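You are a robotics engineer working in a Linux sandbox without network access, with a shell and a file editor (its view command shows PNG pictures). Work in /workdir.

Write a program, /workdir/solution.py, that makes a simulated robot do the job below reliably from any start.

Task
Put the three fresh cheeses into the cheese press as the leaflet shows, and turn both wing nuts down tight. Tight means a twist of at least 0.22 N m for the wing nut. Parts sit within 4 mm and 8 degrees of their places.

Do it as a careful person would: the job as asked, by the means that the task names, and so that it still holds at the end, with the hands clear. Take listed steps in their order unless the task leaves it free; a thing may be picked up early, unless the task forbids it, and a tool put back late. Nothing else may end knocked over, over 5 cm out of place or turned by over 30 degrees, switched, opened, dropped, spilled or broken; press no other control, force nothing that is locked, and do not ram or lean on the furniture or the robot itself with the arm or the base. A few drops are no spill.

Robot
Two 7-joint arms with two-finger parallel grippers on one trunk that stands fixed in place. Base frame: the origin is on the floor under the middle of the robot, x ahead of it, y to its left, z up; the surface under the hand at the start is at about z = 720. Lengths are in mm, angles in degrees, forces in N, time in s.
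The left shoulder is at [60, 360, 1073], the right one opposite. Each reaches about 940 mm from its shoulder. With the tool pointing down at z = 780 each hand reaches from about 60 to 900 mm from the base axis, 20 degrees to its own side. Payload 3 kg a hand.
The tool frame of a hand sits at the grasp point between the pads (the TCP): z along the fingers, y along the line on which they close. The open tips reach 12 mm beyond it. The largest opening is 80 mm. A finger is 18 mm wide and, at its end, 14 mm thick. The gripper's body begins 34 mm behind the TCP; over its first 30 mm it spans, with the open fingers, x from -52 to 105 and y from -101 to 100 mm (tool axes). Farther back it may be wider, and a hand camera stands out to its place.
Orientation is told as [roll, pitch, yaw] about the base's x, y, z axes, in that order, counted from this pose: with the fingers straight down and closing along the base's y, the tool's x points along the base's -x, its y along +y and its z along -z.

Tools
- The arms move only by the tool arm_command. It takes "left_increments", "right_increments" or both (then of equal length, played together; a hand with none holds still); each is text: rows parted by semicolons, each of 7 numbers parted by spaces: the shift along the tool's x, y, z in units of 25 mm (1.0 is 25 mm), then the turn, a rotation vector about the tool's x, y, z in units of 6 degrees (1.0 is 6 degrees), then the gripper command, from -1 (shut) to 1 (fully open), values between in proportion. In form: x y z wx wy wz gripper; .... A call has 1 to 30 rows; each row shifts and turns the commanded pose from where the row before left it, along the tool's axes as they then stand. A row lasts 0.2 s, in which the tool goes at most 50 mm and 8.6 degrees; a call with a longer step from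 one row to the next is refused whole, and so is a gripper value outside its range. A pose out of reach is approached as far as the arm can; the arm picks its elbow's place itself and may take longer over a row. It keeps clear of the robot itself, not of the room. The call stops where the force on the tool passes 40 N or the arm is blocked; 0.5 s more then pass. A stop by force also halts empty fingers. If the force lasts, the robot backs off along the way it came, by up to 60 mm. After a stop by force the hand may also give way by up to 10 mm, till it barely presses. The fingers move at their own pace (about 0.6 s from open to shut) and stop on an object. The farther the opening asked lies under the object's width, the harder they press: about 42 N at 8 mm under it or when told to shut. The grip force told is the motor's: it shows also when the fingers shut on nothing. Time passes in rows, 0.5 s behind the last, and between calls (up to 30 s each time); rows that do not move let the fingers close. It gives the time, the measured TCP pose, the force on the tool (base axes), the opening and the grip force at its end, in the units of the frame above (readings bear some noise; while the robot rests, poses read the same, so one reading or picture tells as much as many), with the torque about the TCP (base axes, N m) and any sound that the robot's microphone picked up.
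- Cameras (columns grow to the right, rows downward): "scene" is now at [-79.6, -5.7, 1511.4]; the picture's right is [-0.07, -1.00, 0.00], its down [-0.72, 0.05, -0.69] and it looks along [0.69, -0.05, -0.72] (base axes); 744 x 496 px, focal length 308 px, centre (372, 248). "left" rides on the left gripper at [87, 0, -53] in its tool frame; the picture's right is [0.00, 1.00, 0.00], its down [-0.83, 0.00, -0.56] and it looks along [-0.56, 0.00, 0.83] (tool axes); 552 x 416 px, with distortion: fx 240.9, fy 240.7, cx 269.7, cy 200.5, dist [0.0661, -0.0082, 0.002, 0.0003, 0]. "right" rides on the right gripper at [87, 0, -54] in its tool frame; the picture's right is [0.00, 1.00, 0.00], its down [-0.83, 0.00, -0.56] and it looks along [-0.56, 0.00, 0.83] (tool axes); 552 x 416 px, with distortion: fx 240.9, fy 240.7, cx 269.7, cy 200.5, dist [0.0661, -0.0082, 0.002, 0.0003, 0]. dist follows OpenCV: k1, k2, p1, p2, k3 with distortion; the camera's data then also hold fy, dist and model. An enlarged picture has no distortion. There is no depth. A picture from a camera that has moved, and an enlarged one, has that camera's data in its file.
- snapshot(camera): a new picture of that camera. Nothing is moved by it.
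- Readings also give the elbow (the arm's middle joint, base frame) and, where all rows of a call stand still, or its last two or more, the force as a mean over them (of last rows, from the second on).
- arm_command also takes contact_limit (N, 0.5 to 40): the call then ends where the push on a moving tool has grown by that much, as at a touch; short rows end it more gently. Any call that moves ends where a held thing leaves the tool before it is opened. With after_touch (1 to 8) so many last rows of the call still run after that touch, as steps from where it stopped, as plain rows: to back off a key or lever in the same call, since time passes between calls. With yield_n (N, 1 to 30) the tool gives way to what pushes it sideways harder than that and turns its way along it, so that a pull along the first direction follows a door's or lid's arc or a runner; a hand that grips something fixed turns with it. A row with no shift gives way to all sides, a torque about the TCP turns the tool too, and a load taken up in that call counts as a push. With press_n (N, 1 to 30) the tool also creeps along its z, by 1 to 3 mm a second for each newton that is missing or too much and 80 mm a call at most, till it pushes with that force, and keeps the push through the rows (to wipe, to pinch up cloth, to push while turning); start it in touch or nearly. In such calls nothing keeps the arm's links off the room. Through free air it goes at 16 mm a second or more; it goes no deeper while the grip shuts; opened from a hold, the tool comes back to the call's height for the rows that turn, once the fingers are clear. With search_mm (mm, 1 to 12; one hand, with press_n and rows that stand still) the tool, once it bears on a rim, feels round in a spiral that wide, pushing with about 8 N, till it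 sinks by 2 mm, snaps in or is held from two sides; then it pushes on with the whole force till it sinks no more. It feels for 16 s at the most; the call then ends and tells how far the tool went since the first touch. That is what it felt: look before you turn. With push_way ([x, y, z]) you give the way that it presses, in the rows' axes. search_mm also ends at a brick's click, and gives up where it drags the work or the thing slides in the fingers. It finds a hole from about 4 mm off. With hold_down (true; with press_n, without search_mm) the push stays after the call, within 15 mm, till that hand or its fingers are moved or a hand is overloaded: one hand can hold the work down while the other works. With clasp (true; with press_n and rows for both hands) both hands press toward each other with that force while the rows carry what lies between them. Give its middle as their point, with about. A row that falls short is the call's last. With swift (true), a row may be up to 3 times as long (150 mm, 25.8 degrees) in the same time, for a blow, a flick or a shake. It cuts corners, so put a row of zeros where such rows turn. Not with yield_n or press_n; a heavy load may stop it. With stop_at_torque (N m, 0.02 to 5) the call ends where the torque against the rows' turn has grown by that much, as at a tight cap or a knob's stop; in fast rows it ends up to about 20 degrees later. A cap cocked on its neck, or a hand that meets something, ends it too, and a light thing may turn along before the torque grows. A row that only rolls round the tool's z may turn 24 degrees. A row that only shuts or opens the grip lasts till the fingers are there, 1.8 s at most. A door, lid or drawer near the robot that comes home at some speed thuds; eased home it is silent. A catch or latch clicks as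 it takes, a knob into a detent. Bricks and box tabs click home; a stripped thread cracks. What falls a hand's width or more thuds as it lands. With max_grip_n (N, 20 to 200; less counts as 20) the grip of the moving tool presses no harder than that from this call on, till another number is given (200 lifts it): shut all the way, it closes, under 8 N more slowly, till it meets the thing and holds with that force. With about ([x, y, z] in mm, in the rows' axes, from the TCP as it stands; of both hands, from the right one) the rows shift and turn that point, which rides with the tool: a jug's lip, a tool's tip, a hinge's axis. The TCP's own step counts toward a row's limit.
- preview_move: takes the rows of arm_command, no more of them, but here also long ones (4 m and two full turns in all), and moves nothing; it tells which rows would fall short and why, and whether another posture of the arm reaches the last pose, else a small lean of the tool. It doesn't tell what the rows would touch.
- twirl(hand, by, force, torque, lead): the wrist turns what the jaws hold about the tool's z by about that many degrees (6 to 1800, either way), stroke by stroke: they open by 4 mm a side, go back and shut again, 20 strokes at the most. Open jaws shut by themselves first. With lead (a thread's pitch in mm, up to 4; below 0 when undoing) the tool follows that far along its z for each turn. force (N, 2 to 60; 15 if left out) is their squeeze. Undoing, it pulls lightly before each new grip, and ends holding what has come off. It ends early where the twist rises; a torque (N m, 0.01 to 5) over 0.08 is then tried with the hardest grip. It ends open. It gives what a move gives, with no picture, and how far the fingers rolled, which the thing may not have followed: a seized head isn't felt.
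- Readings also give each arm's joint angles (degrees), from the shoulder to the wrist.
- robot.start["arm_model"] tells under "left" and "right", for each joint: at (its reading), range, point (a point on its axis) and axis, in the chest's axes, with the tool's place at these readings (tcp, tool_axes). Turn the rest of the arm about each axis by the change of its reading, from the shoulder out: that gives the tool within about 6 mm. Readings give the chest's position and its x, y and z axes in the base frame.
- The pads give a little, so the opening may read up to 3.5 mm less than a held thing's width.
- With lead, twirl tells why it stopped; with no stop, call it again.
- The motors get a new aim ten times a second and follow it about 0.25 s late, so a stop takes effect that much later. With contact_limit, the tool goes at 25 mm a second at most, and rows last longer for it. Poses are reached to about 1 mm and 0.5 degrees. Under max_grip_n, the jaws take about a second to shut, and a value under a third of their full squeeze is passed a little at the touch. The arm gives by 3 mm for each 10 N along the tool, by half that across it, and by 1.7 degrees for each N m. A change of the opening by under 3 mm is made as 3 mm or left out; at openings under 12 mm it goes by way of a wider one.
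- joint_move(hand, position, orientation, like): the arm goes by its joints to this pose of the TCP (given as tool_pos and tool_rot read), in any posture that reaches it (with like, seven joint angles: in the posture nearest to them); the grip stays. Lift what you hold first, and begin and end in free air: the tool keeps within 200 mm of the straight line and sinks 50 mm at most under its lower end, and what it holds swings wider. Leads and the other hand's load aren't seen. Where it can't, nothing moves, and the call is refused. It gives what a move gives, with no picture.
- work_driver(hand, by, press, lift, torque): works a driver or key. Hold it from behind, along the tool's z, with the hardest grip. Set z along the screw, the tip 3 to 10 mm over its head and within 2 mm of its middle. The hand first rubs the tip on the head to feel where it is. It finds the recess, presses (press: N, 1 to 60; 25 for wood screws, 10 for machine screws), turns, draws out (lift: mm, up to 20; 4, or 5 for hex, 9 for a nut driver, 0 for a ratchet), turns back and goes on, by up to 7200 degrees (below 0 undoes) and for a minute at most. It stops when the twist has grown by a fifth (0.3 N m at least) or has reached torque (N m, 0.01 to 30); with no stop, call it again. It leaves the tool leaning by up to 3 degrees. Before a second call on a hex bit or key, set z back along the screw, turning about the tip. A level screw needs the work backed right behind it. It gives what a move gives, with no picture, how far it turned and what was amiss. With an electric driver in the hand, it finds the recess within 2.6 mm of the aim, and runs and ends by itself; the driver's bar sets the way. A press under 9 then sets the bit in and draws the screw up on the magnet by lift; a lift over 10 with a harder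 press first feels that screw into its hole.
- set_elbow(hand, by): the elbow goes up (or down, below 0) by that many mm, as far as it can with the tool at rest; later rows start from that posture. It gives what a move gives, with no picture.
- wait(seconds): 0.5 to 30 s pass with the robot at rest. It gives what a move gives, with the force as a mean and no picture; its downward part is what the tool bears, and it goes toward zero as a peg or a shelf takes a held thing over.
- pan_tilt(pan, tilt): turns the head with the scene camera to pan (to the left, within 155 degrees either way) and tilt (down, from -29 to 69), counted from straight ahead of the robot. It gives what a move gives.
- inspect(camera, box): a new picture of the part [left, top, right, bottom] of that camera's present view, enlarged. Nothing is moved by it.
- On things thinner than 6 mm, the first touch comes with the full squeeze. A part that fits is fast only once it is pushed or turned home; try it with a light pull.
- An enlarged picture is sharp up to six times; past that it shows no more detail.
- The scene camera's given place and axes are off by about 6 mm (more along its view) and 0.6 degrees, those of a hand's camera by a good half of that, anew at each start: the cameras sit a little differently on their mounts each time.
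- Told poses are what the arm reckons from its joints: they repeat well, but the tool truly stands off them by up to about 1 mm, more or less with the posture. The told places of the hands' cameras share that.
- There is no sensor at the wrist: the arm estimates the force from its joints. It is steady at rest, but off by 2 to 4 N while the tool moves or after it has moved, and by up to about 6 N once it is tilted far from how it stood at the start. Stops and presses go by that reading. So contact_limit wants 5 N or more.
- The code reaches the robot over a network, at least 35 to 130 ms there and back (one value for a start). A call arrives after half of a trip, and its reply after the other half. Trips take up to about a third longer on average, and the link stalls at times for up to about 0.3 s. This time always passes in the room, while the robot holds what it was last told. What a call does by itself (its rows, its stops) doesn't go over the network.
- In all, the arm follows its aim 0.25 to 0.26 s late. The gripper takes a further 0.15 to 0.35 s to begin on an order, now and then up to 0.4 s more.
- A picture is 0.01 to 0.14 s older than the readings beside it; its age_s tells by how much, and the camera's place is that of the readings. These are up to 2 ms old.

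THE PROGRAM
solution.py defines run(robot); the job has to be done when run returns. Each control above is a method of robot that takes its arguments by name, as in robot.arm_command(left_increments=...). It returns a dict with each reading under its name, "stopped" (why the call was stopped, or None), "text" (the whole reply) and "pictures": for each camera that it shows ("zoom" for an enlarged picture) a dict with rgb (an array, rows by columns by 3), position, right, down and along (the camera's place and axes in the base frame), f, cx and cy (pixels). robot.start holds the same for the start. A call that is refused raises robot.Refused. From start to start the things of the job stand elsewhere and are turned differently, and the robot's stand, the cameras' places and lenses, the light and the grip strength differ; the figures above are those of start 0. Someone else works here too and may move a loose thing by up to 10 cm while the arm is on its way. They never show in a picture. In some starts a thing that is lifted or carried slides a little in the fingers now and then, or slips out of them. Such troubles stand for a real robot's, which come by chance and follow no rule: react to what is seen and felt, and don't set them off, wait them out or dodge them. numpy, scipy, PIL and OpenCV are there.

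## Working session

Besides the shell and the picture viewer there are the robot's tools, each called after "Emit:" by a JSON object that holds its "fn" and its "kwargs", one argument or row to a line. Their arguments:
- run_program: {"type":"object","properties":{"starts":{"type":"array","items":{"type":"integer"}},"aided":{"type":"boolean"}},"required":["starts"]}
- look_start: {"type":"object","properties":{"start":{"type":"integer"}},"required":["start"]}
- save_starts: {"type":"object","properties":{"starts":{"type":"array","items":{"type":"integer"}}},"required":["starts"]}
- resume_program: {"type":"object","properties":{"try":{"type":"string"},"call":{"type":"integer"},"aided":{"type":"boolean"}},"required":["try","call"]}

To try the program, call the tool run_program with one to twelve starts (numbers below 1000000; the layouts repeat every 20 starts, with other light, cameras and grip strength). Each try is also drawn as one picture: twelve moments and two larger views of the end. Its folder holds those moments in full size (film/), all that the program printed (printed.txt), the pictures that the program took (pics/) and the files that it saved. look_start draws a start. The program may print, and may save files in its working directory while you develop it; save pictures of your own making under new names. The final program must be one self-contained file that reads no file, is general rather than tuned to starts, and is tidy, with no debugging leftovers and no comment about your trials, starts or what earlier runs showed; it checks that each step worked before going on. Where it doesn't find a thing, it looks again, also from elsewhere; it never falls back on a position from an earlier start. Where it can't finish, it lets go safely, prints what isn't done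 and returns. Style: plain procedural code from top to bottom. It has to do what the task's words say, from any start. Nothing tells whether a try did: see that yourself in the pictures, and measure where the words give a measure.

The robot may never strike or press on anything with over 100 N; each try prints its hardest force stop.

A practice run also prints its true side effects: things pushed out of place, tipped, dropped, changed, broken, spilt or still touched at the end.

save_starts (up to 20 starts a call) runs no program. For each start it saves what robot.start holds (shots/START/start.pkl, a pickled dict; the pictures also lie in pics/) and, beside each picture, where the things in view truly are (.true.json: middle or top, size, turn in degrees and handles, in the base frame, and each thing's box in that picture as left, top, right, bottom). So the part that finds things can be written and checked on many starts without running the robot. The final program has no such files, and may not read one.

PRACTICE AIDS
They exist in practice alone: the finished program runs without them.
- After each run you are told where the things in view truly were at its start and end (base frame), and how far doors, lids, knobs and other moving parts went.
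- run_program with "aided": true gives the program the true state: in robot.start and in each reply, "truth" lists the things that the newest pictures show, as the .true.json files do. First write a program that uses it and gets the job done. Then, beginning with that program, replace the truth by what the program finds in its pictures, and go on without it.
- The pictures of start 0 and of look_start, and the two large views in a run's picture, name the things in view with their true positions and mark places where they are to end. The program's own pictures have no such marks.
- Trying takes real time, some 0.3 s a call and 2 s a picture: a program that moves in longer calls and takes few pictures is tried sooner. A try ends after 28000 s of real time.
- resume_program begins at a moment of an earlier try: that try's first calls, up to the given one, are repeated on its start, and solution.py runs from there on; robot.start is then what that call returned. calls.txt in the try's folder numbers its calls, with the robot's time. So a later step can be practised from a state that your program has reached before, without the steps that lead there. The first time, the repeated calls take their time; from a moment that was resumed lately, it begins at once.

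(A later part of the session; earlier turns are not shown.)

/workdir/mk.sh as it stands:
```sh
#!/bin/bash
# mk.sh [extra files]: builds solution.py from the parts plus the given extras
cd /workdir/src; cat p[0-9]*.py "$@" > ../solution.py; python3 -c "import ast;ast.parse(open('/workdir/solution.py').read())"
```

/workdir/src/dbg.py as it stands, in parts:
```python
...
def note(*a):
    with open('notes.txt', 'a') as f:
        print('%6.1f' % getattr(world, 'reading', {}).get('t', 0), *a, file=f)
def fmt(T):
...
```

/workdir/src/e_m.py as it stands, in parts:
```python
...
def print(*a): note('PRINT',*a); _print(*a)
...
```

```bash
cd /workdir; cat src/p4_vision.py src/p5_find.py
```

```text
# ---------------------------------------------------------------- pictures

FINE, COARSE = (3, 2.5, 2, 1.5, 1.2, 1, 0.8, 0.8), (8, 6, 5, 4, 3, 3)


def told_pose(picture):
    pose = shift(picture["position"])
    pose[:3, :3] = Rotation.from_matrix(np.array([picture[axis] for axis in ("right", "down", "along")]).T).as_matrix()
    return pose


def make_view(picture, pose):
    light = np.sqrt(picture["rgb"].astype(np.float32) + 2)
    light *= 10 / np.median(light)
    smooth = cv2.GaussianBlur(light, (0, 0), 1.2)
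    slopes = [cv2.Sobel(smooth, cv2.CV_32F, *axis, scale=1 / 8) for axis in ((1, 0), (0, 1))]
    return SimpleNamespace(pose=pose, eye=pose[:3, 3], f=picture["f"], rgb=picture["rgb"], light=light, slopes=slopes,
                           centre=np.array([picture["cx"], picture["cy"]]) - 0.5,
                           size=np.array(light.shape[1::-1]), hands=[], maps={})


def picture_of(camera, point, radius):
    """An enlarged picture of what lies within a radius of a point."""
    lens = world.lens[camera]
    carrier = tool(camera) if camera in HANDS else np.eye(4)
    local = apply(inv(carrier @ world.mount[camera]), point)
    slope = local[:2] / max(local[2], 1)
    square, (k1, k2) = slope @ slope, lens.get("dist", (0, 0))[:2]
    pixel = np.array([lens["cx"], lens["cy"]]) + lens["f"] * slope * (1 + k1 * square + k2 * square ** 2)
    size = lens["size"]
    half = size * np.clip(lens["f"] * radius * np.sqrt(1 + square) / max(local[2], 1) / size[1], 1 / 14, 0.5)
    pixel = np.clip(pixel, half, size - half)
    box = [int(round(value)) for value in (*pixel - half, *pixel + half)]
    picture = command("inspect", camera=camera, box=box)["pictures"]["zoom"]
    view = make_view(picture, told_pose(picture) @ world.correction[camera])
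    view.hands = [(inv(tool(hand)), opening(hand)) for hand in HANDS]
    return view


def project(view, points):
    local = (points - view.eye) @ view.pose[:3, :3]
    return local[..., :2] / np.maximum(local[..., 2:], 1) * view.f + view.centre


def on_level(view, pixel, height):
    """The point at a height that shows at a pixel."""
    sight = view.pose[:3, :3] @ np.append((pixel - view.centre) / view.f, 1)
    return view.eye + sight * (height - view.eye[2]) / sight[2]


def in_picture(view, pixels, margin=3):
    return ((pixels > margin) & (pixels < view.size - margin)).all(-1)


def sample(image, pixels):
    pixels = pixels.astype(np.float32)
    return cv2.remap(image, pixels[..., 0], pixels[..., 1], cv2.INTER_LINEAR, borderMode=cv2.BORDER_REPLICATE)


def facing_edges(kind, pose, view):
    """The edges of a shape that the shape itself does not hide, in its own frame."""
    eye = apply(inv(pose), view.eye)
    edges = shape_edges(kind, eye)
    steps = np.r_[0.4, 0.8, 1.5:12:1.5, 12:(30 if kind == "nut" else 70):2.5]
    rays = edges[:, None, :3] + unit(eye - edges[:, None, :3]) * steps[:, None]
    return edges[shape_gap(kind, rays).min(1) > -0.1]


def unhidden(points, view, ignore=()):
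    """Which points neither a known thing nor a hand hides."""
    rays = points[:, None] + unit(view.eye - points[:, None]) * np.r_[1:30:2, 30:110:4, 110:200:8][:, None]
    short = norm(rays - points[:, None], axis=-1) < norm(view.eye - points, axis=-1)[:, None] - 35
    hidden = np.zeros(rays.shape[:2], bool)
    for thing in world.things:
        if thing.kind != "board" and not any(thing is other for other in ignore):
            near = norm(rays - middle(thing.kind, thing.pose), axis=-1) < RADIUS[thing.kind] + 2
            hidden[near] |= gap_to(thing, rays[near]) < 0.6
    for frame, width in view.hands:
        local = apply(frame, rays)
        near = short & (box_gap(local, (-55, -105, -260), (112, 105, 14)) < 0)
        if near.any():
            boxes = (*finger_boxes(width), *BODY_BOXES)
            hidden[near] |= np.min([box_gap(local[near], *box) for box in boxes], axis=0) < 1
    return ~hidden.any(1)


def seen_edges(kind, pose, view, ignore=()):
    edges = facing_edges(kind, pose, view)
    edges = edges[in_picture(view, project(view, apply(pose, edges[:, :3])))]
    return edges[unhidden(apply(pose, edges[:, :3]), view, ignore)]


def edge_offsets(view, pixels, normals, span):
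    """How many pixels along its normal the best edge lies from each pixel, and how clear it is."""
    steps = np.arange(-span - 1, span + 2.0)
    spots = pixels[:, None] + normals[:, None] * steps[:, None]
    dx, dy = (sample(slope, spots) for slope in view.slopes)
    nx, ny = normals[:, None, None, 0], normals[:, None, None, 1]
    power = np.sqrt(np.maximum(((dx * nx + dy * ny) ** 2 - 2 * (dx * ny - dy * nx) ** 2).sum(-1), 0))
    peaks = (power[:, 1:-1] >= power[:, :-2]) & (power[:, 1:-1] > power[:, 2:])
    merit = peaks * np.sqrt(power[:, 1:-1]) * np.exp(-1.5 * (steps[1:-1] / span) ** 2)
    best = merit.argmax(1) + 1
    before, top, after = (power[np.arange(len(best)), best + i] for i in (-1, 0, 1))
    offsets = steps[best] + np.clip(0.5 * (before - after) / np.minimum(before - 2 * top + after, -1e-6), -0.5, 0.5)
    return offsets, (merit.max(1) > 0) * (top > 0.05) * top / (top + 0.1)


def edge_errors(view, pose, edges, span):
    """For each edge point: its miss in mm, how that changes as the point moves, and its weight."""
    points = apply(pose, edges[:, :3])
    pixels = project(view, points)
    along = unit(project(view, points + 0.1 * edges[:, 3:] @ pose[:3, :3].T) - pixels)
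    normals = along @ [[0, 1], [-1, 0]]
    rates = np.stack([((project(view, points + 0.1 * axis) - pixels) * normals).sum(1) * 10 for axis in (X, Y, Z)], 1)
    scale = np.maximum(norm(rates, axis=1), 1e-6)
    offsets, weights = edge_offsets(view, pixels, normals, max(2, int(round(span * np.median(scale)))))
    return points, offsets / scale, rates / scale[:, None], weights


def fit_edges(edges_for, pose, pivot, views, spread, spans, axes=np.eye(4)):
    """Moves a pose until its edges lie on those of the pictures.

    spread tells how far the pose may be off: shifts along the axes, then turns about them at the pivot.
    Returns the pose and the share of its edges that the pictures bear out.
    """
    start, change, frame = pose, np.zeros(6), np.kron(np.eye(2), axes[:3, :3])
    stiffness = frame @ np.diag(0.1 / np.square(spread)) @ frame.T
    for index, span in enumerate(spans):
        if index % 3 == 0:
            edges = [edges_for(pose, view) for view in views]
        parts = [edge_errors(view, pose, seen, span) for view, seen in zip(views, edges) if len(seen) > 5]
        if not parts:
            return start, 0.0
        points, misses, rates, weights = (np.concatenate(part) for part in zip(*parts))
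        rates = np.c_[rates, np.radians(np.cross(points - pivot - change[:3], rates))]
        step = np.zeros(6)
        for _ in range(6):
            trust = weights ** 2 / (1 + ((misses - rates @ step) / (span / 4)) ** 2)
            step = np.linalg.solve(rates.T @ (rates * trust[:, None]) + stiffness,
                                   rates.T @ (trust * misses) - stiffness @ change)
        pose = shift(step[:3]) @ turn_about(pivot + change[:3], step[3:]) @ pose
        change += step
    agreed = np.minimum(1.6 * weights, 1) * np.exp(-((misses - rates @ step) / (0.6 * spans[-1])) ** 2)
    return pose, agreed.sum() / (len(agreed) + 10)


def level(slide_by, turn_by):
    """The spread of a thing that stands level at a known height."""
    return slide_by, slide_by, 0.001, 0.001, 0.001, turn_by


def refine(kind, pose, views, spread=(4, 4, 4, 10, 10, 10), ignore=(), spans=FINE, axes=np.eye(4)):
    return fit_edges(lambda at, view: seen_edges(kind, at, view, ignore), pose, middle(kind, pose),
                     views, spread, spans, axes)


def edge_maps(view, shrink):
    """Where a shrunk picture has edges, in each of twelve directions, and where it has small brassy patches."""
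    if shrink not in view.maps:
        small = cv2.resize(view.light, None, fx=1 / shrink, fy=1 / shrink, interpolation=cv2.INTER_AREA)
        small = cv2.GaussianBlur(small, (0, 0), 0.8)
        dx, dy = (cv2.Sobel(small, cv2.CV_32F, *axis, scale=1 / 8) for axis in ((1, 0), (0, 1)))
        xx, xy, yy = (cv2.GaussianBlur((a * b).sum(-1), (0, 0), 1.0) for a, b in ((dx, dx), (dx, dy), (dy, dy)))
        maps = []
        for angle in np.arange(12) * np.pi / 12:
            across = (xx + yy) / 2 - (xx - yy) / 2 * np.cos(2 * angle) - xy * np.sin(2 * angle)
            power = np.sqrt(np.maximum(across - 5 * (xx + yy - across), 0))
            power = (power / (power + 0.15)).astype(np.float32)
            power = cv2.dilate(power, np.ones((3, 3), np.uint8)) / 2 + power / 2
            maps.append(power - 0.7 * cv2.GaussianBlur(power, (0, 0), 6))
        warmth = cv2.GaussianBlur(2 * np.log(small[..., 0] / small[..., 2]), (0, 0), 0.8)
        patch = cv2.morphologyEx(warmth, cv2.MORPH_TOPHAT, cv2.getStructuringElement(cv2.MORPH_ELLIPSE, (27, 27)))
        view.maps[shrink] = np.array(maps + [np.minimum(patch / 0.3, 1) * (warmth > 0.65)], np.float32)
    return view.maps[shrink]


def slide(kind, poses, view, reach, grain=1.0):
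    """Slides the edges of each pose over the picture; returns (match, pose) with the best first."""
    centre = middle(kind, poses[0])
    scale = view.f / max(apply(inv(view.pose), centre)[2], 1)
    shrink = max(1.0, round(2 * scale * grain) / 2)
    square = centre + reach * np.array([X + Y, X - Y, Y - X, -X - Y])
    half = np.ceil(np.ptp(project(view, square), axis=0) / 2 / shrink).astype(int).clip(1, 150)
    maps = np.pad(edge_maps(view, shrink), ((0, 0), (2 * half[1],) * 2, (2 * half[0],) * 2))
    windows = np.lib.stride_tricks.sliding_window_view(maps, 2 * half[::-1] + 1, axis=(1, 2))

    def response(layers, pixels):
        spots = np.round((pixels + 0.5) / shrink - 0.5).astype(int) + half
        inside = ((spots >= 0) & (spots < windows.shape[2:0:-1])).all(1)
        return windows[layers[inside], spots[inside, 1], spots[inside, 0]].sum(0) / (len(pixels) + 10)

    matches = []
    for pose in poses:
        edges = facing_edges(kind, pose, view)
        edges = edges[::len(edges) // 90 + 1]
        pixels = project(view, apply(pose, edges[:, :3]))
        along = project(view, apply(pose, edges[:, :3] + 0.1 * edges[:, 3:])) - pixels
        total = response(np.round(np.arctan2(along[:, 1], along[:, 0]) * 12 / np.pi).astype(int) % 12, pixels)
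        if kind == "nut":
            pixels = project(view, apply(pose, inner_points(kind)[::2]))
            total = 0.6 * total + 0.35 * response(np.full(len(pixels), 12), pixels)
        best = np.array(np.unravel_index(total.argmax(), total.shape))[::-1] - half
        centre = middle(kind, pose)
        found = on_level(view, project(view, centre) + best * shrink, centre[2])
        matches.append((total.max(), shift(found - centre) @ pose))
    return sorted(matches, key=lambda match: -match[0])


def calibrate(hand):
    """Finds how the hand's camera truly sits, from the edges of the fingers."""
    views = []
    for width, spots in ((80, ((50, 34), (-50, 34))), (45, ((0, 48),)), (10, ((0, 30),))):
        set_jaws(hand, width)
        for y, radius in spots:
            view = picture_of(hand, apply(tool(hand), (0, y, -8)), radius)
            view.pose = world.mount[hand]
            view.eye, view.edges = view.pose[:3, 3], finger_edges(opening(hand))
            views.append(view)

    def edges_for(pose, view):
        return view.edges[in_picture(view, project(view, apply(pose, view.edges[:, :3])))]

    fits = [fit_edges(edges_for, shift(start), views[0].eye, views, (4, 4, 4, 0.25, 0.25, 0.25),
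                      (3, 3, 2, 1.5, 1, 0.7, 0.5, 0.5, 0.4))
            for start in (0 * X, *(3 * np.array(corner) for corner in product((1, -1), repeat=3)))]
    pose, score = max(fits, key=lambda fit: fit[1])
    world.correction[hand] = inv(world.mount[hand]) @ inv(pose) @ world.mount[hand]
    return score


def look(hand, point, radius, distance, direction=Z):
    """Brings the hand's camera to look at a point from about a direction, and takes the picture."""
    sight = apply(turn(-22 * Y), Z)
    inward = unit((SHOULDER[hand] - point) * (1, 1, 0))
    _, yaw_now, _ = attitude(hand, tool(hand))
    options = []
    for pull, farther in product((0, 0.25, 0.5, 0.9), (0, 50)):
        way = unit(unit(direction) + pull * inward)
        for yaw in range(0, 360, 20):
            pose = turn(yaw * Z) @ DOWN
            pose = turn(turn_between(apply(pose, sight), -way)) @ pose
            pose = shift(point + (distance + farther) * way) @ pose @ shift(-world.mount[hand][:3, 3])
            swing, yaw, _ = attitude(hand, pose)
            options.append((3 * pull + farther / 50 + abs(yaw - yaw_now) / 300, pose, norm(swing)))
    ranked = []
    for cost, pose, swing in sorted(options, key=lambda option: option[0] + (option[2] / 50) ** 2):
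        if len(ranked) < 12:
            cost += pose_cost(hand, pose, opening(hand), finger_room=20)
            ranked += [(cost, pose)] * bool(np.isfinite(cost))
    for _, pose in sorted(ranked, key=lambda option: option[0]):
        if in_reach(hand, route(hand, pose)):
            travel(hand, pose)
            return picture_of(hand, point, radius)
    raise Trouble(f"the {hand} hand finds no place to look from")


def begin(robot):
    world.robot, world.reading, world.things = robot, robot.start, []
    world.jaws = {hand: 80.0 for hand in HANDS}
    world.table = 720.0
    world.middle = shift((770, 0, world.table))
    world.lost_at = world.middle[:3, 3]
    world.lens, world.mount, world.correction = {}, {}, {}
    for camera in (*HANDS, "scene"):
        picture = command("snapshot", camera=camera)["pictures"][camera]
        world.lens[camera] = dict(picture, rgb=None, size=np.array(picture["rgb"].shape[1::-1]))
        world.mount[camera] = inv(tool(camera) if camera in HANDS else np.eye(4)) @ told_pose(picture)
        world.correction[camera] = np.eye(4)


# ---------------------------------------------------------------- finding things

PARTS = {"mould": 3, "cheese": 3, "follower": 3, "nut": 2}
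BLUE_TO_RED = {"mould": (0.84, 1.8), "cheese": (0.62, 1.2), "follower": (0.3, 0.76), "nut": (0.1, 0.56)}


@lru_cache(maxsize=None)
def stances(kind, fallen=False):
    """The ways in which a thing may rest, with its middle over the origin."""
    if kind == "nut":
        turns = [turn(yaw * Z) @ turn(tip * X) @ turn(roll * Z)
                 for yaw in range(0, 360, 15) for tip, roll in ((90, 0), (90, 20), (90, -20), (125, 0), (0, 0))]
    elif kind in ("bed", "board", "leaflet"):
        turns = [turn(yaw * Z) for yaw in np.arange(-20, 21, 2.0)]
    elif kind == "beam":
        turns = [turn(yaw * Z) for yaw in np.arange(-90, 90, 1.5) if fallen or abs(yaw) < 16]
    elif fallen:
        tips = {"mould": (90,), "cheese": (90,), "follower": (115,)}[kind]
        turns = [turn(tip * bearing(yaw)) for tip in tips for yaw in range(0, 360, 15)] + [turn(180 * X)]
    else:
        turns = [np.eye(4)] + [turn(tip * bearing(yaw)) for tip, step in ((11, 45), (21, 30))
                               for yaw in range(0, 360, step)]
    foot = {"bed": 10, "beam": 22, "board": 0, "leaflet": 0, "nut": 3}.get(kind, 6)
    return [shift((foot + HEIGHT[kind] / 2) * Z) @ rotation @ shift(-HEIGHT[kind] / 2 * Z) for rotation in turns]


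def right_colour(kind, pose, view):
    """Whether the picture is as blue, relative to red, as the part should be."""
    colours = sample(view.rgb, project(view, apply(pose, inner_points(kind)))[None])[0] + 1.0
    least, most = BLUE_TO_RED.get(kind, (0, np.inf))
    return least < np.median(colours[:, 2] / colours[:, 0]) < most


def scan(kind, poses, view, centre, extent, cell=50.0, grain=1.0):
    """The best matches of a shape's poses over a stretch of the table, one for each place."""
    matches = []
    for offset in product(*(np.arange(-np.ceil(half / cell - 0.5), half / cell + 0.5) * cell for half in extent)):
        spot = shift((*centre[:2] + offset, world.table))
        if in_picture(view, project(view, middle(kind, spot @ poses[0])), -10):
            matches += slide(kind, [spot @ pose for pose in poses], view, 0.55 * cell, grain)[:1]
    distinct = []
    for match in sorted(matches, key=lambda match: -match[0]):
        if all(norm(middle(kind, match[1]) - middle(kind, other[1])) > 12 for other in distinct):
            distinct.append(match)
    return distinct


def best_fit(kind, poses, views, reach, spread=(4, 4, 4, 8, 8, 8), ignore=(), tries=4, grain=1.0):
    """Of the poses that match the first view best within reach, the one that all views bear out best."""
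    fits = []
    for _, pose in slide(kind, poses, views[0], reach, grain)[:tries]:
        if len(views) > 1:
            pose, _ = refine(kind, pose, views[:1], spread, ignore, (3, 2, 1.5))
        pose, score = refine(kind, pose, views, spread, ignore)
        fits.append((pose, score * right_colour(kind, pose, views[0])))
    return max(fits, key=lambda fit: fit[1])


def resting_at(kind, point, fallen=False):
    return [shift((*point[:2], world.table)) @ stance for stance in stances(kind, fallen)]


def sightings(kind, view, centre, half, fallen):
    """Places in a picture where a part of this kind may lie, as (merit, pose)."""
    rough = stances(kind)[::5] if kind == "nut" else stances(kind)
    rough = rough + (stances(kind, True)[::2] if fallen and kind != "nut" else [])
    found = []
    for match, pose in scan(kind, rough, view, centre, (half, half))[:10]:
        if match > 0.2 and right_colour(kind, pose, view) and not taken(kind, pose):
            poses = resting_at(kind, middle(kind, pose))
            poses += resting_at(kind, middle(kind, pose), True) if fallen and kind != "nut" else []
            pose, score = best_fit(kind, poses, [view], 14, tries=3)
            whole = len(seen_edges(kind, pose, view)) / len(facing_edges(kind, pose, view))
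            found.append((match + score * np.sqrt(whole), pose))
    return found


def taken(kind, pose):
    """Whether a known thing already stands there, or the place lies behind the leaflet's foot."""
    centre = middle(kind, pose)
    for thing in world.things:
        if thing.kind in PARTS and norm(middle(thing.kind, thing.pose) - centre) < 0.6 * (RADIUS[kind] + RADIUS[thing.kind]):
            return True
    return any(gap_to(leaflet, centre) < 8 for leaflet in things_of("leaflet"))


def search(kind, view, centre, extent, tries=2):
    """The best fit of a long thing anywhere in a stretch of the table."""
    matches = scan(kind, stances(kind), view, np.array(centre), extent, 80, 1.4)[:tries]
    fits = [refine(kind, pose, [view], level(10, 3), spans=COARSE) for _, pose in matches]
    return max(fits, key=lambda fit: fit[1], default=(np.eye(4), 0.0))


def overviews():
    """Pictures of the middle of the table: from the head, then from each hand."""
    centre = np.array([720.0, 0, world.table + 40])
    yield picture_of("scene", centre, 330)
    for hand in HANDS:
        yield look(hand, centre, 330, 420, np.array([-0.6, 0.3 * SIDE[hand], 1]))
        park(hand)


def bed_views(bed):
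    views = []
    for hand in HANDS:
        side = SIDE[hand]
        park(OTHER[hand])
        views.append(look(hand, apply(bed, (-55, 60 * side, 30)), 130, 300, np.array([-0.3, 0.2 * side, 1])))
        views.append(look(hand, apply(bed, (0, 80 * side, 70)), 95, 260, np.array([-0.7, 0.5 * side, 1])))
    return views


def fit_bed(rough, views, reach):
    ignore = things_of("bed")
    pose = slide("bed", [rough @ turn(yaw * Z) for yaw in range(-6, 7)], views[0], reach)[0][1]
    return refine("bed", pose, views, level(4, 2), ignore)


def find_press():
    """Finds the bed, the beam, the board under them and the leaflet behind them."""
    for overview in overviews():
        rough, score = search("bed", overview, (770, 0), (140, 220))
        if score > 0.35:
            views = bed_views(rough)
            bed, score = fit_bed(rough, views, 40)
            if score > 0.2:
                break
    else:
        raise Trouble("the bed of the press is not in sight")
    world.things = [make_thing("bed", bed)]
    aim = turn_about(overview.eye, turn_between(unit(bed[:3, 3] - overview.eye), unit(rough[:3, 3] - overview.eye)))
    seen, _ = fit_edges(lambda at, view: facing_edges("bed", at, view), aim @ bed, overview.eye, [overview],
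                        (4, 4, 4, 0.6, 0.6, 0.6), COARSE)
    overview.pose = bed @ inv(seen) @ overview.pose
    overview.eye = overview.pose[:3, 3]
    beam, _ = search("beam", overview, apply(bed, -120 * X), (100, 100))
    beam, score = refine("beam", beam, views[::2], level(4, 2))
    if score < 0.2:
        raise Trouble("the beam is not in sight")
    world.middle = shift((0, 0, world.table - beam[2, 3])) @ beam @ shift(72 * X)
    world.things += [make_thing("beam", beam), make_thing("board", world.middle)]
    for hand in HANDS:
        park(hand)
    behind = picture_of("scene", np.array([950.0, -150, world.table + 130]), 330)
    leaflet, score = search("leaflet", behind, (1030, -150), (120, 280), 3)
    if score < 0.35:
        leaflet = shift((0, 0, world.table - bed[2, 3])) @ bed @ shift(190 * X)
    world.things.append(make_thing("leaflet", leaflet))


def find_bed_again():
    """Measures the bed anew; what sits in it has gone along."""
    bed = the("bed")
    pose, score = fit_bed(bed.pose, bed_views(bed.pose), 30)
    if score < 0.2:
        rough, _ = search("bed", picture_of("scene", bed.pose[:3, 3], 330), bed.pose[:2, 3], (120, 120))
        pose, score = fit_bed(rough, bed_views(rough), 40)
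    if score < 0.2:
        raise Trouble("the bed of the press is not in sight")
    move_bed(pose)


def move_bed(pose):
    change = pose @ inv(the("bed").pose)
    for thing in world.things:
        if thing.placed or thing.kind == "bed":
            thing.pose = change @ thing.pose


def missing():
    return [kind for kind in PARTS if len(things_of(kind)) < PARTS[kind]]


def take_stock(views, fallen, least):
    """Adds the missing parts that these pictures show."""
    for kind in missing():
        found = [sighting for view in views for sighting in sightings(kind, view, view.spot, 125, fallen)]
        for merit, pose in sorted(found, key=lambda sighting: -sighting[0]):
            if merit > least and kind in missing() and not taken(kind, pose):
                world.things.append(make_thing(kind, respin(kind, pose, pose)))


def tile(spot):
    hand = min(HANDS, key=lambda hand: norm(spot - SHOULDER[hand]))
    park(OTHER[hand])
    view = look(hand, spot, 135, 320)
    view.spot = spot
    return view


def survey():
    """Looks over the board and the table around it until all parts are found."""
    spots = [(-90, 440), (90, 440), (90, 230), (-90, 230), (-120, 0), (-90, -230), (90, -230), (90, -440), (-90, -440)]
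    views = [tile(apply(world.middle, (x, y, 25))) for x, y in spots]
    board = the("board")
    board.pose, _ = refine("board", board.pose, views, level(4, 1))
    take_stock(views, False, 0.72)
    take_stock(views, True, 0.62)


def find_again(kind, point):
    """Looks for a missing part around the place where it was, and then everywhere."""
    spot = np.array([*point[:2], world.table + 25])
    for offset in (0 * X, -90 * X + 90 * Y, -90 * X - 90 * Y, 90 * X):
        if kind in missing():
            take_stock([tile(spot + offset)], True, 0.66)
    if missing():
        survey()


def respin(kind, pose, like):
    """Of the poses in which a shape looks the same, the one nearest to another pose."""
    if kind in ("cheese", "beam") and pose[:3, 2] @ (Z - 0.5 * X + 0.2 * like[:3, 2]) < 0:
        pose = pose @ turn_about(HEIGHT[kind] / 2 * Z, 180 * X)
    spin = heading((inv(pose) @ like)[:3, 0])
    return pose @ turn((180 * round(spin / 180) if kind in ("beam", "nut") else spin) * Z)


def examine(thing, views):
    """Measures from close by how a loose part lies; a part that is gone is forgotten."""
    kind, centre = thing.kind, middle(thing.kind, thing.pose)
    spread = level(4, 2) if kind == "beam" else (4, 4, 4, 8, 8, 8)
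    poses = resting_at(kind, centre) + resting_at(kind, centre, True) * (kind != "nut")
    known = kind == "nut" and len(views) == 1
    pose, score = refine(kind, thing.pose, views, (2, 2, 0.1, 0.5, 0.5, 2) if known else spread, [thing])
    if score < 0.6 and not known or len(views) > 1:
        pose, score = max((pose, score), best_fit(kind, poses, views, 20, spread, [thing], 8), key=lambda fit: fit[1])
    if score < 0.35:
        forget(thing)
        world.lost_at = centre
        raise Trouble(f"a {kind} is not where it was")
    thing.pose = respin(kind, pose, thing.pose)
    return score
```

```bash
cd /workdir; cat src/p6_handle.py src/p7_steps.py
```

```text
# ---------------------------------------------------------------- choosing a grip
# A hold is the tool's pose in the frame of a part. A place is a seat on a base thing.

OPEN_BY, LET_GO_BY, STAND_OFF = 15, 10, 70
HUB = turn(-22.5 * Z) @ shift(15 * Z) @ DOWN


def make_place(base, offset, entry=0.0, floor=0.0, spin_step=15):
    """Above the seat, the part first meets the base at entry, and the fingers have to stay over floor."""
    return SimpleNamespace(base=base, offset=offset, entry=entry, floor=floor, spin_step=spin_step)


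def seat(place):
    return place.base.pose @ place.offset


def cheapest_first(options):
    return sorted((option for option in options if np.isfinite(option[0])), key=lambda option: option[0])


def pad_holds(drawback, frame, contacts, width, offsets):
    """Slides the pads about and keeps the holds in which they cover the points of contact."""
    found = []
    for x, z in offsets:
        hold = frame @ shift((-x, 0, -z))
        along, _, deep = apply(inv(hold), contacts).T
        margin = np.min([9 - abs(along), deep + 6, 12 - deep, (18 - abs(along) - deep) / 1.4])
        if margin > 1:
            found.append((drawback + 3 * np.exp(-margin / 2), hold, width))
    return found


def holds(style, thing):
    """The ways to hold a part, as (drawback, hold, width)."""
    across = turn(-90 * Z) @ DOWN
    if style in ("mould", "cheese", "follower"):
        width, heights = {"mould": (60, (52, 40)), "cheese": (51, (37, 27)), "follower": (24, (35, 28))}[style]
        return [(abs(tilt) / 80 + 0.8 * rank, shift(height * Z) @ turn(tilt * Y) @ DOWN, width)
                for rank, height in enumerate(heights) for tilt in (0, 12, -12, 25, -25, 40, -40, 55, -55)]
    if style in ("beam", "beam slanted"):
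        return [(abs(slant) / 12, shift((0, 47, 9)) @ turn(slant * Y) @ shift(5.5 * Z) @ across, 32 + abs(slant) // 6)
                for slant in ((0,) if style == "beam" else (0, 8, -8, 16, -16, 24, -24))]
    if style == "nut":
        return [(0, HUB, 17)]
    found, up = [], thing.pose[2, :3]
    side = 1 if up[1] > 0 else -1
    if style == "nut tips":
        roll = np.clip(wrap(heading(up) - 90, 180), -24, 24) * (lean(thing.pose) > 40)
        for skew, tilt in product({round(roll), round(roll / 2)}, (0, 20, 35, 45, 55, 67, 90, 115)):
            corner = np.array([21, np.clip(skew / 4, -WING_HALF, WING_HALF), 0])
            frame = shift(14 * Z) @ turn(skew * Z) @ turn(-side * tilt * X) @ across
            found += pad_holds(abs(skew) / 40, frame, [14 * Z + corner, 14 * Z - corner], 40,
                               product((0, 2.5, -2.5, 5, -5), np.arange(1, 11, 1.25)))
    else:
        for end, roll, skew in product((1, -1), (-35, -20, 0, 20, 40, 60), (0, 6, -6, 14, -14, 24, -24)):
            frame = (shift((10 * end, 2.6 * side, 11)) @ turn(side * (90 - end * roll) * Z)
                     @ turn((90 + skew) * Y) @ across)
            found += pad_holds(0.5 + abs(skew) / 15 + abs(roll) / 80, frame,
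                               [(6.5 * end, 4 * side, 0), (14 * end, 1.2 * side, 22)], 22, product([0], (2, 4, 6, 7.5, 9)))
    return found


def release_pose(place, hold, width):
    """Where the tool lets go of a part: as near to its seat as the fingers get."""
    pose = seat(place) @ hold
    lowest = apply(pose, hand_skin(round(width + LET_GO_BY))[0])[:, 2].min() - seat(place)[2, 3]
    return shift(max(0, place.floor - lowest) * Z) @ pose


def ways_to_put(hand, hold, width, places, ignore=()):
    """(cost, place, hold) for each way to bring a part with this hold to one of the places."""
    spun = [(place, turn(spin * Z) @ hold) for place in places for spin in range(0, 360, place.spin_step)]
    return cheapest_first((pose_cost(hand, release_pose(place, hold, width), width + LET_GO_BY, ignore)
                           + min(lean(place.offset), 25) / 25, place, hold) for place, hold in spun)


def ways_to_pick(hand, thing, hold, width):
    if thing.kind == "nut":
        spun = [hold, hold @ turn(180 * Z)]
    else:
        spun = [turn(spin * Z) @ hold for spin in range(0, 360, 180 if thing.kind == "beam" else 15)]
    return cheapest_first((pose_cost(hand, thing.pose @ hold, width + OPEN_BY, [thing]), hold) for hold in spun)


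def choose(things, styles, places):
    """The easiest (hand, thing, hold, width) with which one of the things gets to one of the places, or None."""
    starts, options = [], []
    for style, thing in product(styles, things):
        for (drawback, hold, width), hand in product(holds(style, thing), HANDS):
            starts += [(drawback + cost, hand, thing, spun, width)
                       for cost, spun in ways_to_pick(hand, thing, hold, width)[:2]]
    for cost, hand, thing, hold, width in cheapest_first(starts)[:150]:
        if len(options) > 8 and cost > options[4][0]:
            break
        options = cheapest_first(options + [
            (cost + put_cost, release_pose(place, last, width), hand, thing, hold, width)
            for put_cost, place, last in ways_to_put(hand, hold, width, places, [thing])[:1]])
    for _, release, hand, thing, hold, width in options[:20]:
        pose = thing.pose @ hold
        park(OTHER[hand])
        if in_reach(hand, [shift(120 * Z) @ pose, pose, shift(120 * Z) @ release, release]):
            return hand, thing, hold, width
    return None


# ---------------------------------------------------------------- picking and putting

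def squeeze_gently(hand, width):
    """Holds a cheese with a few newtons, so that it keeps no dent."""
    asked = width - 1.4
    for attempt in range(3):
        if attempt:
            set_jaws(hand, width + 4)
        set_jaws(hand, asked)
        squeeze = command("wait", seconds=0.8)[hand + "_finger_force"]
        if squeeze > 2.8:
            break
        asked -= (4 - squeeze) / 4.5


def grip(hand, thing, width):
    if thing.kind == "cheese":
        squeeze_gently(hand, width)
    else:
        set_jaws(hand, 0, 35)
        command("wait", seconds=0.8)
    if abs(opening(hand) - width) > 6 or not squeezing(hand):
        set_jaws(hand, width + OPEN_BY)
        move(hand, tool(hand) @ shift(-STAND_OFF * Z), 12)
        raise Trouble(f"the fingers have missed the {thing.kind}")
    grasp = inv(tool(hand)) @ thing.pose
    if abs(grasp[1, 2]) < 0.1:
        grasp = turn_about(apply(grasp, HEIGHT[thing.kind] / 2 * Z),
                           turn_between(grasp[:3, 2], unit(grasp[:3, 2] * (1, 0, 1)))) @ grasp
        grasp[1, 3] = 0
    thing.hand, thing.grasp = hand, grasp


def fit_load(hand, views):
    """Measures how the held part sits in the fingers."""
    load, frame, fits = load_of(hand), tool(hand), []
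    loose = load.kind == "nut" and abs(load.grasp[1, 1]) < 0.8
    spread = (2, 1, 2, 6, 6, 6) if loose else (2, 0.3, 2, 0.5, 4, 0.5)
    for sag, swing in product((0, 5, -5, 10), (0, 10, -10)):
        start = shift(-sag * Z) @ frame @ turn(swing * Y) @ load.grasp
        fits.append(refine(load.kind, start, views, spread, [load], axes=frame))
        if fits[0][1] > 0.6:
            break
    pose, score = max(fits, key=lambda fit: fit[1])
    if score > 0.25:
        load.pose, load.grasp = pose, inv(frame) @ pose
    return score


def look_at_load(hand):
    load = load_of(hand)
    if load.kind == "beam":
        views = [picture_of(hand, apply(tool(hand), (x, 0, -4)), radius) for x, radius in ((80, 16), (30, 200))]
    else:
        views = [picture_of(hand, middle(load.kind, load.pose) - 10 * Z, RADIUS[load.kind] + 15)]
    fit_load(hand, views)
    return views[0]


def pick(things, styles, places):
    """Lifts the thing that is easiest to bring to one of the places; returns the hand, or None if none is."""
    for _ in range(4):
        choice = choose(things, styles, places)
        if choice is None:
            return None
        hand, thing, hold, width = choice
        kind, expected = thing.kind, thing.pose
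        set_jaws(hand, width + OPEN_BY)
        travel(hand, expected @ hold @ shift(-STAND_OFF * Z))
        examine(thing, [picture_of(hand, middle(kind, expected), RADIUS[kind] + 20)])
        pose = thing.pose @ hold
        change = inv(expected @ hold) @ pose
        if norm(change[:3, 3]) < 10 and norm(turn_of(change)) < 8 \
                and np.isfinite(pose_cost(hand, pose, opening(hand), [thing], -0.7)):
            break
    else:
        raise Trouble(f"the {kind} is seen differently at each look")
    move(hand, pose @ shift(-30 * Z), 15)
    settle(hand, pose @ shift(-25 * Z))
    if move(hand, pose, 2.5, contact_limit=6) and norm((tool(hand) - pose)[:3, 3]) > 3:
        move(hand, pose @ shift(-STAND_OFF * Z), 15)
        raise Trouble(f"the fingers meet something on their way to the {kind}")
    grip(hand, thing, width)
    move(hand, shift(50 * Z) @ tool(hand), 12)
    check_load(hand)
    look_at_load(hand)
    return hand


def fit_base(base, view):
    """Corrects the place of the bed or a mould by a close picture."""
    starts = [base.pose, slide(base.kind, [base.pose], view, 8)[0][1]]
    pose, score = max((refine(base.kind, start, [view], level(2, 0.05), [base]) for start in starts),
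                      key=lambda fit: fit[1])
    if score < 0.25:
        raise Trouble(f"the {base.kind} is not where it was")
    base.pose = pose
    return score


def fit_rods(views, spread):
    """Corrects the place of the bed by close pictures of its rods."""
    bed = the("bed")
    starts = [bed.pose] + [shift(2.5 * bearing(way)) @ bed.pose for way in range(0, 360, 60)]
    fits = [refine("rods", start, views, spread, [bed]) for start in starts]
    pose, score = fits[0] if fits[0][1] > 0.55 else max(fits, key=lambda fit: fit[1])
    if score < 0.3:
        raise Trouble("the rods are not where they were")
    move_bed(pose)
    return score


def line_up(hand, place, hold):
    """Holds the part just over its place; returns the pose in which to let go of it."""
    load = load_of(hand)
    spin = hold @ load.grasp

    def poses():
        held = spin @ inv(load.grasp)
        return shift((place.entry + 9) * Z) @ seat(place) @ held, release_pose(place, held, opening(hand))

    onto_rods = place.base.kind == "bed" and load.kind != "mould"
    if onto_rods and load.kind == "beam":
        travel(hand, shift(place.base.pose[:3, :3] @ (-40, 0, -26)) @ poses()[0])
        fit_rods([picture_of(hand, apply(place.base.pose, (0, y, ROD_TOP - 8)), 14) for y in RODS],
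                 (2, 2, 1, 0.001, 0.001, 0.5))
        move(hand, shift(28 * Z) @ tool(hand), 10)
    travel(hand, poses()[0])
    for _ in range(3):
        view = look_at_load(hand)
        if onto_rods:
            fit_rods([view], level(1, 0.001))
        elif place.base.kind != "board":
            fit_base(place.base, view)
        hover, release = poses()
        change = inv(tool(hand)) @ hover
        settle(hand, hover)
        if norm(change[:3, 3]) < 2 and norm(turn_of(change)) < 2:
            break
    return release


def let_go(hand):
    load_of(hand).hand = None
    set_jaws(hand, min(80, opening(hand) + LET_GO_BY))
    command("wait", seconds=0.5)
    move(hand, shift(60 * Z) @ tool(hand), 12)


def way_to(hand, places):
    """The easiest (place, hold) that the arm reaches with what it holds, or None."""
    for _, place, hold in ways_to_put(hand, inv(load_of(hand).grasp), opening(hand), places)[:12]:
        hover = shift((place.entry + 9) * Z) @ seat(place) @ hold
        if in_reach(hand, route(hand, hover) + [release_pose(place, hold, opening(hand))]):
            return place, hold
    return None


def put(hand, places):
    """Lowers the held part onto the easiest of the places and lets go; returns whether it has."""
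    load = load_of(hand)
    for _ in range(3):
        way = way_to(hand, places)
        if way is None:
            break
        release = line_up(hand, *way)
        hover, expected = tool(hand), release @ load.grasp
        move(hand, release, 2.5, contact_limit=7)
        check_load(hand)
        if way[0].base.kind != "board":
            look_at_load(hand)
        if load.pose[2, 3] - expected[2, 3] < 3.5 or way[0].base.kind == "board":
            let_go(hand)
            load.pose = respin(load.kind, seat(way[0]), load.pose)
            return True
        move(hand, hover, 5)
    return False


def free_spots(thing):
    """The best few free spots, in the board's frame: roomy ones that both hands reach."""
    board, spots = the("board"), []
    rows = (-160,) if thing.kind == "beam" else (-165, -70, 0, 70) if thing.kind == "nut" else (-70, -35, 0, 35, 70)
    for x, y in product(rows, range(-380, 381, 20)):
        offset = shift((x, y, 0 if x < -140 else 12 if x < 20 and y < -130 else 10))
        pose = board.pose @ offset
        points = apply(pose, (fixed_edges("beam") if thing.kind == "beam" else ring(30, 0))[:, :3] * (1, 1, 0) + 6 * Z)
        room = gaps_around(points + 12 * Z, [thing, board])[1:].min(initial=40)
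        if gaps_around(points, [thing]).min() > 3 and room > 12 and norm((pose - thing.pose)[:2, 3]) > 15:
            far = max(norm(pose[:2, 3] - SHOULDER[hand][:2]) for hand in HANDS)
            spots.append((far / 5 - min(room, 40), offset))
    return [offset for _, offset in cheapest_first(spots)[:12:4]]


def free_places(thing):
    step = 180 if thing.kind == "beam" else 15
    return [make_place(the("board"), spot, floor=2, spin_step=step) for spot in free_spots(thing)]


# ---------------------------------------------------------------- the steps of the leaflet

def beyond_reach(bed):
    """By how much the farther rod stands too far for a hand that points straight down."""
    return max(norm((apply(bed, RODS[1] * SIDE[hand] * Y) - SHOULDER[hand])[:2]) for hand in HANDS) - 785


def draw_bed_near():
    """Slides the empty bed a little on its board, if a rod is out of reach."""
    bed = the("bed")
    if beyond_reach(bed.pose) < 3:
        return
    rim = np.vstack([outline([(48, 148, z), (-48, 148, z), (-48, -148, z), (48, -148, z)], 5) for z in (8, 20, 32)])
    options = []
    for x, y, yaw in product(range(0, -41, -5), range(-30, 31, 10), range(-10, 11, 2)):
        goal = shift((x, y, 0)) @ bed.pose @ turn(yaw * Z)
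        way = norm((goal - world.bed_start)[:2, 3])
        if way < 42 and gaps_around(apply(goal, rim[:, :3]), [bed]).min() > 5:
            options.append((max(beyond_reach(goal), -5) + way / 6 + abs(yaw) / 3, goal))
    grips = cheapest_first((pose_cost(hand, bed.pose @ hold, 30), hand, hold) for hand in HANDS
                           for hold in (shift((-39.5, 0, BED_TOP + 8)) @ turn(yaw * Z) @ DOWN for yaw in (90, -90)))
    if not options or not grips:
        raise Trouble("the bed cannot be drawn within reach")
    goal, (_, hand, hold) = cheapest_first(options)[0][1], grips[0]
    park(OTHER[hand])
    set_jaws(hand, 30)
    travel(hand, shift(30 * Z) @ bed.pose @ hold)
    fit_base(bed, picture_of(hand, apply(bed.pose, BED_TOP * Z), 70))
    move(hand, bed.pose @ hold, 4, contact_limit=8)
    set_jaws(hand, 0)
    move(hand, goal @ inv(bed.pose) @ tool(hand), 2.5)
    set_jaws(hand, 28)
    move(hand, shift(60 * Z) @ tool(hand), 12)
    bed.pose = goal
    find_bed_again()


def place_for(kind, y):
    """The seat of a part, at the recess or the rod that lies y along the bed."""
    bed = the("bed")
    if kind == "mould":
        return make_place(bed, shift((0, y, RECESS_FLOOR)), BED_TOP - RECESS_FLOOR)
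    if kind == "beam":
        return make_place(bed, shift(BEAM_SEAT * Z), ROD_TOP - BEAM_SEAT, -20, 180)
    if kind == "nut":
        return make_place(bed, shift((0, y, NUT_SEAT)), ROD_TOP - NUT_SEAT)
    mould = min(things_of("mould", True), key=lambda mould: norm(mould.pose[:3, 3] - apply(bed.pose, y * Y)))
    height = MOULD_FLOOR + HEIGHT["cheese"] * (kind == "follower")
    return make_place(mould, shift(height * Z), HEIGHT["mould"] - height, HEIGHT["mould"] - height + 2.5)


def set_aside(hand):
    if not put(hand, free_places(load_of(hand))):
        raise Trouble(f"the {hand} hand finds no place for what it holds")


def fetch(parts, place):
    """Lifts one of the parts with a hold that brings it to its place, by way of a free spot if need be."""
    kind = parts[0].kind
    for _ in range(3):
        hand = pick(parts, [kind], [place])
        if hand:
            return hand
        hand = pick(parts, ["beam slanted" if kind == "beam" else kind], free_places(parts[0]))
        if hand is None:
            break
        set_aside(hand)
    raise Trouble(f"no {kind} can be brought to its place")


def sits_right(hand, part):
    """Whether the pictures show a part on its seat; if not, it is taken to be where they show it."""
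    kind, seated, centre = part.kind, part.pose, middle(part.kind, part.pose)
    views = [picture_of(hand, centre, RADIUS[kind] + 20)]
    for side in (40, -40, None):
        raised = [shift(up * Z) @ seated for up in ((0,) if len(views) == 1 else range(0, 61, 6))]
        pose, score = max((refine(kind, start, views, (2, 2, 2, 4, 4, 4), [part]) for start in raised),
                          key=lambda fit: fit[1])
        if score > 0.4 and norm((pose - seated)[:3, 3]) < 3.5 and lean(pose) < 6:
            return True
        if side:
            way = Z + 0.5 * bearing(heading(SHOULDER[hand] - centre) + side)
            views.append(look(hand, centre, RADIUS[kind] + 30, 130 + RADIUS[kind], way))
    part.pose = pose
    return False


def put_in(kind, y=0):
    """Brings a mould, a cheese, a follower or the beam to its seat."""
    place = place_for(kind, y)
    hand = fetch(things_of(kind, False), place)
    part = load_of(hand)
    if not put(hand, [place]):
        raise Trouble(f"the {kind} does not go down to its seat")
    part.placed = sits_right(hand, part)
    if not part.placed:
        raise Trouble(f"the {kind} does not sit right")


def study(nut):
    """Measures a loose nut from two sides."""
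    centre = middle("nut", nut.pose)
    hand = min(HANDS, key=lambda hand: norm(centre - SHOULDER[hand]))
    park(OTHER[hand])
    inward = heading(SHOULDER[hand] - centre)
    examine(nut, [look(hand, centre, 38, 160, Z + 0.65 * bearing(inward + side)) for side in (50, -50)])


def stand_up(nut):
    """Brings a lying nut onto its foot; one that lies awkwardly is first laid flat on a free spot."""
    board = the("board")
    for _ in range(6):
        study(nut)
        if lean(nut.pose) < 8:
            return
        spot = free_spots(nut)[0]
        standing = [make_place(board, spot @ shift(9 * np.sin(np.radians(tip)) * Z) @ turn(tip * Y), spin_step=15)
                    for tip in (0, 12, 24)]
        lying = [make_place(board, spot @ shift(9.5 * Z) @ turn(yaw * Z) @ turn(90 * X) @ shift(-7 * Z), floor=-8, spin_step=180)
                 for yaw in (-120, -90, -60)]
        hand = pick([nut], ["nut tips"], standing)
        if hand and put(hand, standing):
            continue
        hand = hand or pick([nut], ["nut tips", "nut ends"], lying)
        if not (hand and put(hand, lying)):
            break
    raise Trouble("a nut cannot be stood on its foot")
```

```bash
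cd /workdir; cat src/p8_nuts.py src/p9_main.py
```

```text
# ---------------------------------------------------------------- screwing the wing nuts

PITCH, PAST_WINGS, LOOSE_HEIGHT = 1.25, 52, 1.8
TWIST = 0.5


def roll(hand, by, step=22.5, **options):
    """Turns the tool about its own axis, clockwise as seen from above; returns why it stopped early, or None."""
    count = max(1, int(np.ceil(abs(by) / step)))
    poses = [turn(by * row / count * Z) for row in range(count + 1)]
    return command("arm_command", **rows_along(hand, poses), **options)["stopped"]


def roll_left(hand, pose):
    """How far the wrist can still turn clockwise."""
    return attitude(hand, pose)[2] + WRIST_TRAVEL - 20


def wound_back(hand, pose, spin_step):
    """The pose, spun about its axis so that it leaves the wrist the most room to turn clockwise."""
    spun = [pose @ turn(spin * Z) for spin in range(0, 360, spin_step)]
    return max(spun, key=lambda pose: roll_left(hand, pose) * (roll_left(hand, pose) < 2 * WRIST_TRAVEL - 38))


def over_seat(nut):
    return apply(inv(the("bed").pose), nut.pose[:3, 3])[2] - NUT_SEAT


def catch_thread(hand, place):
    """Sets the held nut on a rod and turns it until a light pull no longer lifts it; returns whether it is fast."""
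    nut = load_of(hand)
    for _ in range(3):
        pose = wound_back(hand, seat(place) @ inv(nut.grasp), 10)
        move(hand, line_up(hand, place, inv(seat(place)) @ pose), 1.5, contact_limit=5)
        for _ in range(3):
            if over_seat(nut) > 9:
                roll(hand, 30, 6, press_n=4)
        if over_seat(nut) > 11:
            roll(hand, 0, press_n=8, search_mm=2)
        if over_seat(nut) < 11:
            roll(hand, roll_left(hand, tool(hand)), 15, press_n=4, stop_at_torque=TWIST)
        check_load(hand)
        if move(hand, shift(18 * Z) @ tool(hand), 1, contact_limit=6) and over_seat(nut) < 11:
            return True
    return False


def take_hub(hand, nut):
    """Opens past the wings, winds the wrist back and grips the nut's hub, with the fingers just behind its wings."""
    pose = wound_back(hand, nut.pose @ HUB, 180)
    if opening(hand) < PAST_WINGS - 3:
        set_jaws(hand, PAST_WINGS)
    back = roll_left(hand, tool(hand)) - roll_left(hand, pose)
    if abs(back) > 8:
        roll(hand, back)
    move(hand, pose, 5, contact_limit=10)
    set_jaws(hand, 0, 35)
    if not squeezing(hand) or opening(hand) > 24:
        leave_nut(hand)
        raise Trouble("the fingers have missed the nut's hub")


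def leave_nut(hand):
    set_jaws(hand, PAST_WINGS)
    move(hand, shift(50 * Z) @ tool(hand), 12)


def stroke(hand, nut, most, step, **options):
    """Grips a nut anew and turns it on; returns how far the hand went, and whether the twist stopped it."""
    take_hub(hand, nut)
    before = tool(hand)
    stopped = roll(hand, min(most, roll_left(hand, before)), step, stop_at_torque=TWIST, **options)
    turned = roll_left(hand, before) - roll_left(hand, tool(hand))
    followed = max(0, turned - 12) if stopped else turned
    nut.pose = nut.pose @ shift(-PITCH * followed / 360 * Z) @ turn(-followed * Z)
    return turned, bool(stopped)


def run_down(hand, nut):
    """Spins a nut down to just over the beam."""
    while over_seat(nut) > LOOSE_HEIGHT:
        if stroke(hand, nut, 180, 22.5, press_n=3)[1]:
            break


def see_on_rod(hand, nut):
    """Measures how high a nut stands on its rod, and how it is turned."""
    view = picture_of(hand, middle("nut", nut.pose), 42)
    poses = [nut.pose @ turn(spin * Z) for spin in range(-90, 90, 10)]
    pose, score = best_fit("nut", poses, [view], 12, (2, 2, 1.5, 0.1, 0.1, 5), [nut])
    if score < 0.45:
        raise Trouble("the nut is not seen on its rod")
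    nut.pose = pose
    return score


def start_nut(y):
    """Brings a nut onto a rod and spins it down."""
    nut, place = min(things_of("nut", False), key=lambda nut: lean(nut.pose)), place_for("nut", y)
    stand_up(nut)
    hand = fetch([nut], place)
    if not catch_thread(hand, place):
        raise Trouble("the nut does not take the thread")
    look_at_load(hand)
    spin = heading((inv(seat(place)) @ nut.pose)[:3, 0])
    nut.pose, nut.hand, nut.placed = seat(place) @ shift(over_seat(nut) * Z) @ turn(spin * Z), None, True
    run_down(hand, nut)
    leave_nut(hand)


def tighten():
    """Turns the nuts down by turns, until neither gives way to the twist any more."""
    nuts = sorted(things_of("nut"), key=lambda nut: nut.pose[1, 3])
    firm = 0
    for hand, nut in list(zip(("right", "left"), nuts)) * 10:
        park(OTHER[hand])
        set_jaws(hand, PAST_WINGS)
        travel(hand, shift(40 * Z) @ wound_back(hand, nut.pose @ HUB, 180))
        see_on_rod(hand, nut)
        if over_seat(nut) > LOOSE_HEIGHT + 1:
            run_down(hand, nut)
        turned, stopped = stroke(hand, nut, 90, 3)
        firm = firm + 1 if stopped and turned < 22 and over_seat(nut) < 3 else 0
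        if not stopped:
            stroke(hand, nut, 90, 3)
        leave_nut(hand)
        if firm == 2:
            return
    raise Trouble("the nuts do not come tight")


# ---------------------------------------------------------------- the job

def get_ready():
    for hand in HANDS:
        park(hand)
    for hand in HANDS:
        calibrate(hand)
    find_press()
    world.bed_start = the("bed").pose


def find_parts():
    survey()
    if missing():
        raise Trouble(f"a {missing()[0]} is not in sight")


def recover():
    """Empties the hands, and looks again for the press and for whatever has gone astray."""
    for hand in HANDS:
        if load_of(hand):
            check_load(hand)
            set_aside(hand)
    for hand in HANDS:
        park(hand)
        set_jaws(hand, 80)
    if things_of("leaflet"):
        find_bed_again()
        for kind in missing():
            find_again(kind, world.lost_at)
        if missing():
            raise Trouble(f"a {missing()[0]} is not in sight")


def withdraw(hand):
    """Sets down what the hand still holds, and takes the hand clear of the press."""
    try:
        if load_of(hand):
            move(hand, shift((world.table + 10 - tool(hand)[2, 3]) * Z) @ tool(hand), 5, contact_limit=6)
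            let_go(hand)
        park(hand)
    except Trouble as trouble:
        print(trouble)


def run(robot):
    begin(robot)
    steps = [("find the press", get_ready), ("find the parts", find_parts), ("draw the bed near", draw_bed_near)]
    steps += [(f"put the {where} {kind} in", partial(put_in, kind, y)) for kind in ("mould", "cheese", "follower")
              for where, y in (("right", RECESSES[0]), ("left", RECESSES[2]), ("middle", RECESSES[1]))]
    steps += [("put the beam on", partial(put_in, "beam")), ("start the right nut", partial(start_nut, RODS[0])),
              ("start the left nut", partial(start_nut, RODS[1])), ("tighten the nuts", tighten)]
    setbacks = 0
    while steps and setbacks < 6:
        try:
            if setbacks:
                recover()
            steps[0][1]()
            steps, setbacks = steps[1:], 0
        except Trouble as trouble:
            print(f"{steps[0][0]}: {trouble}")
            setbacks += 1
    for hand in HANDS:
        withdraw(hand)
    print("Not done: " + ", ".join(name for name, _ in steps) if steps else "The press is filled and both nuts are tight.")
```

```bash
cd /workdir; python3 - <<'E'
import re
s=open('src/dbg.py').read()
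s=s.replace("print('%6.1f' % getattr(world, 'reading', {}).get('t', 0), *a, file=f)","f.write('%6.1f ' % getattr(world, 'reading', {}).get('t', 0) + ' '.join(str(x) for x in a) + '\\n')")
open('src/dbg.py','w').write(s)
E
./mk.sh dbg.py e_m.py; grep -n "f.write" solution.py
```

```text
1640:        f.write('%6.1f ' % getattr(world, 'reading', {}).get('t', 0) + ' '.join(str(x) for x in a) + '\n')
```

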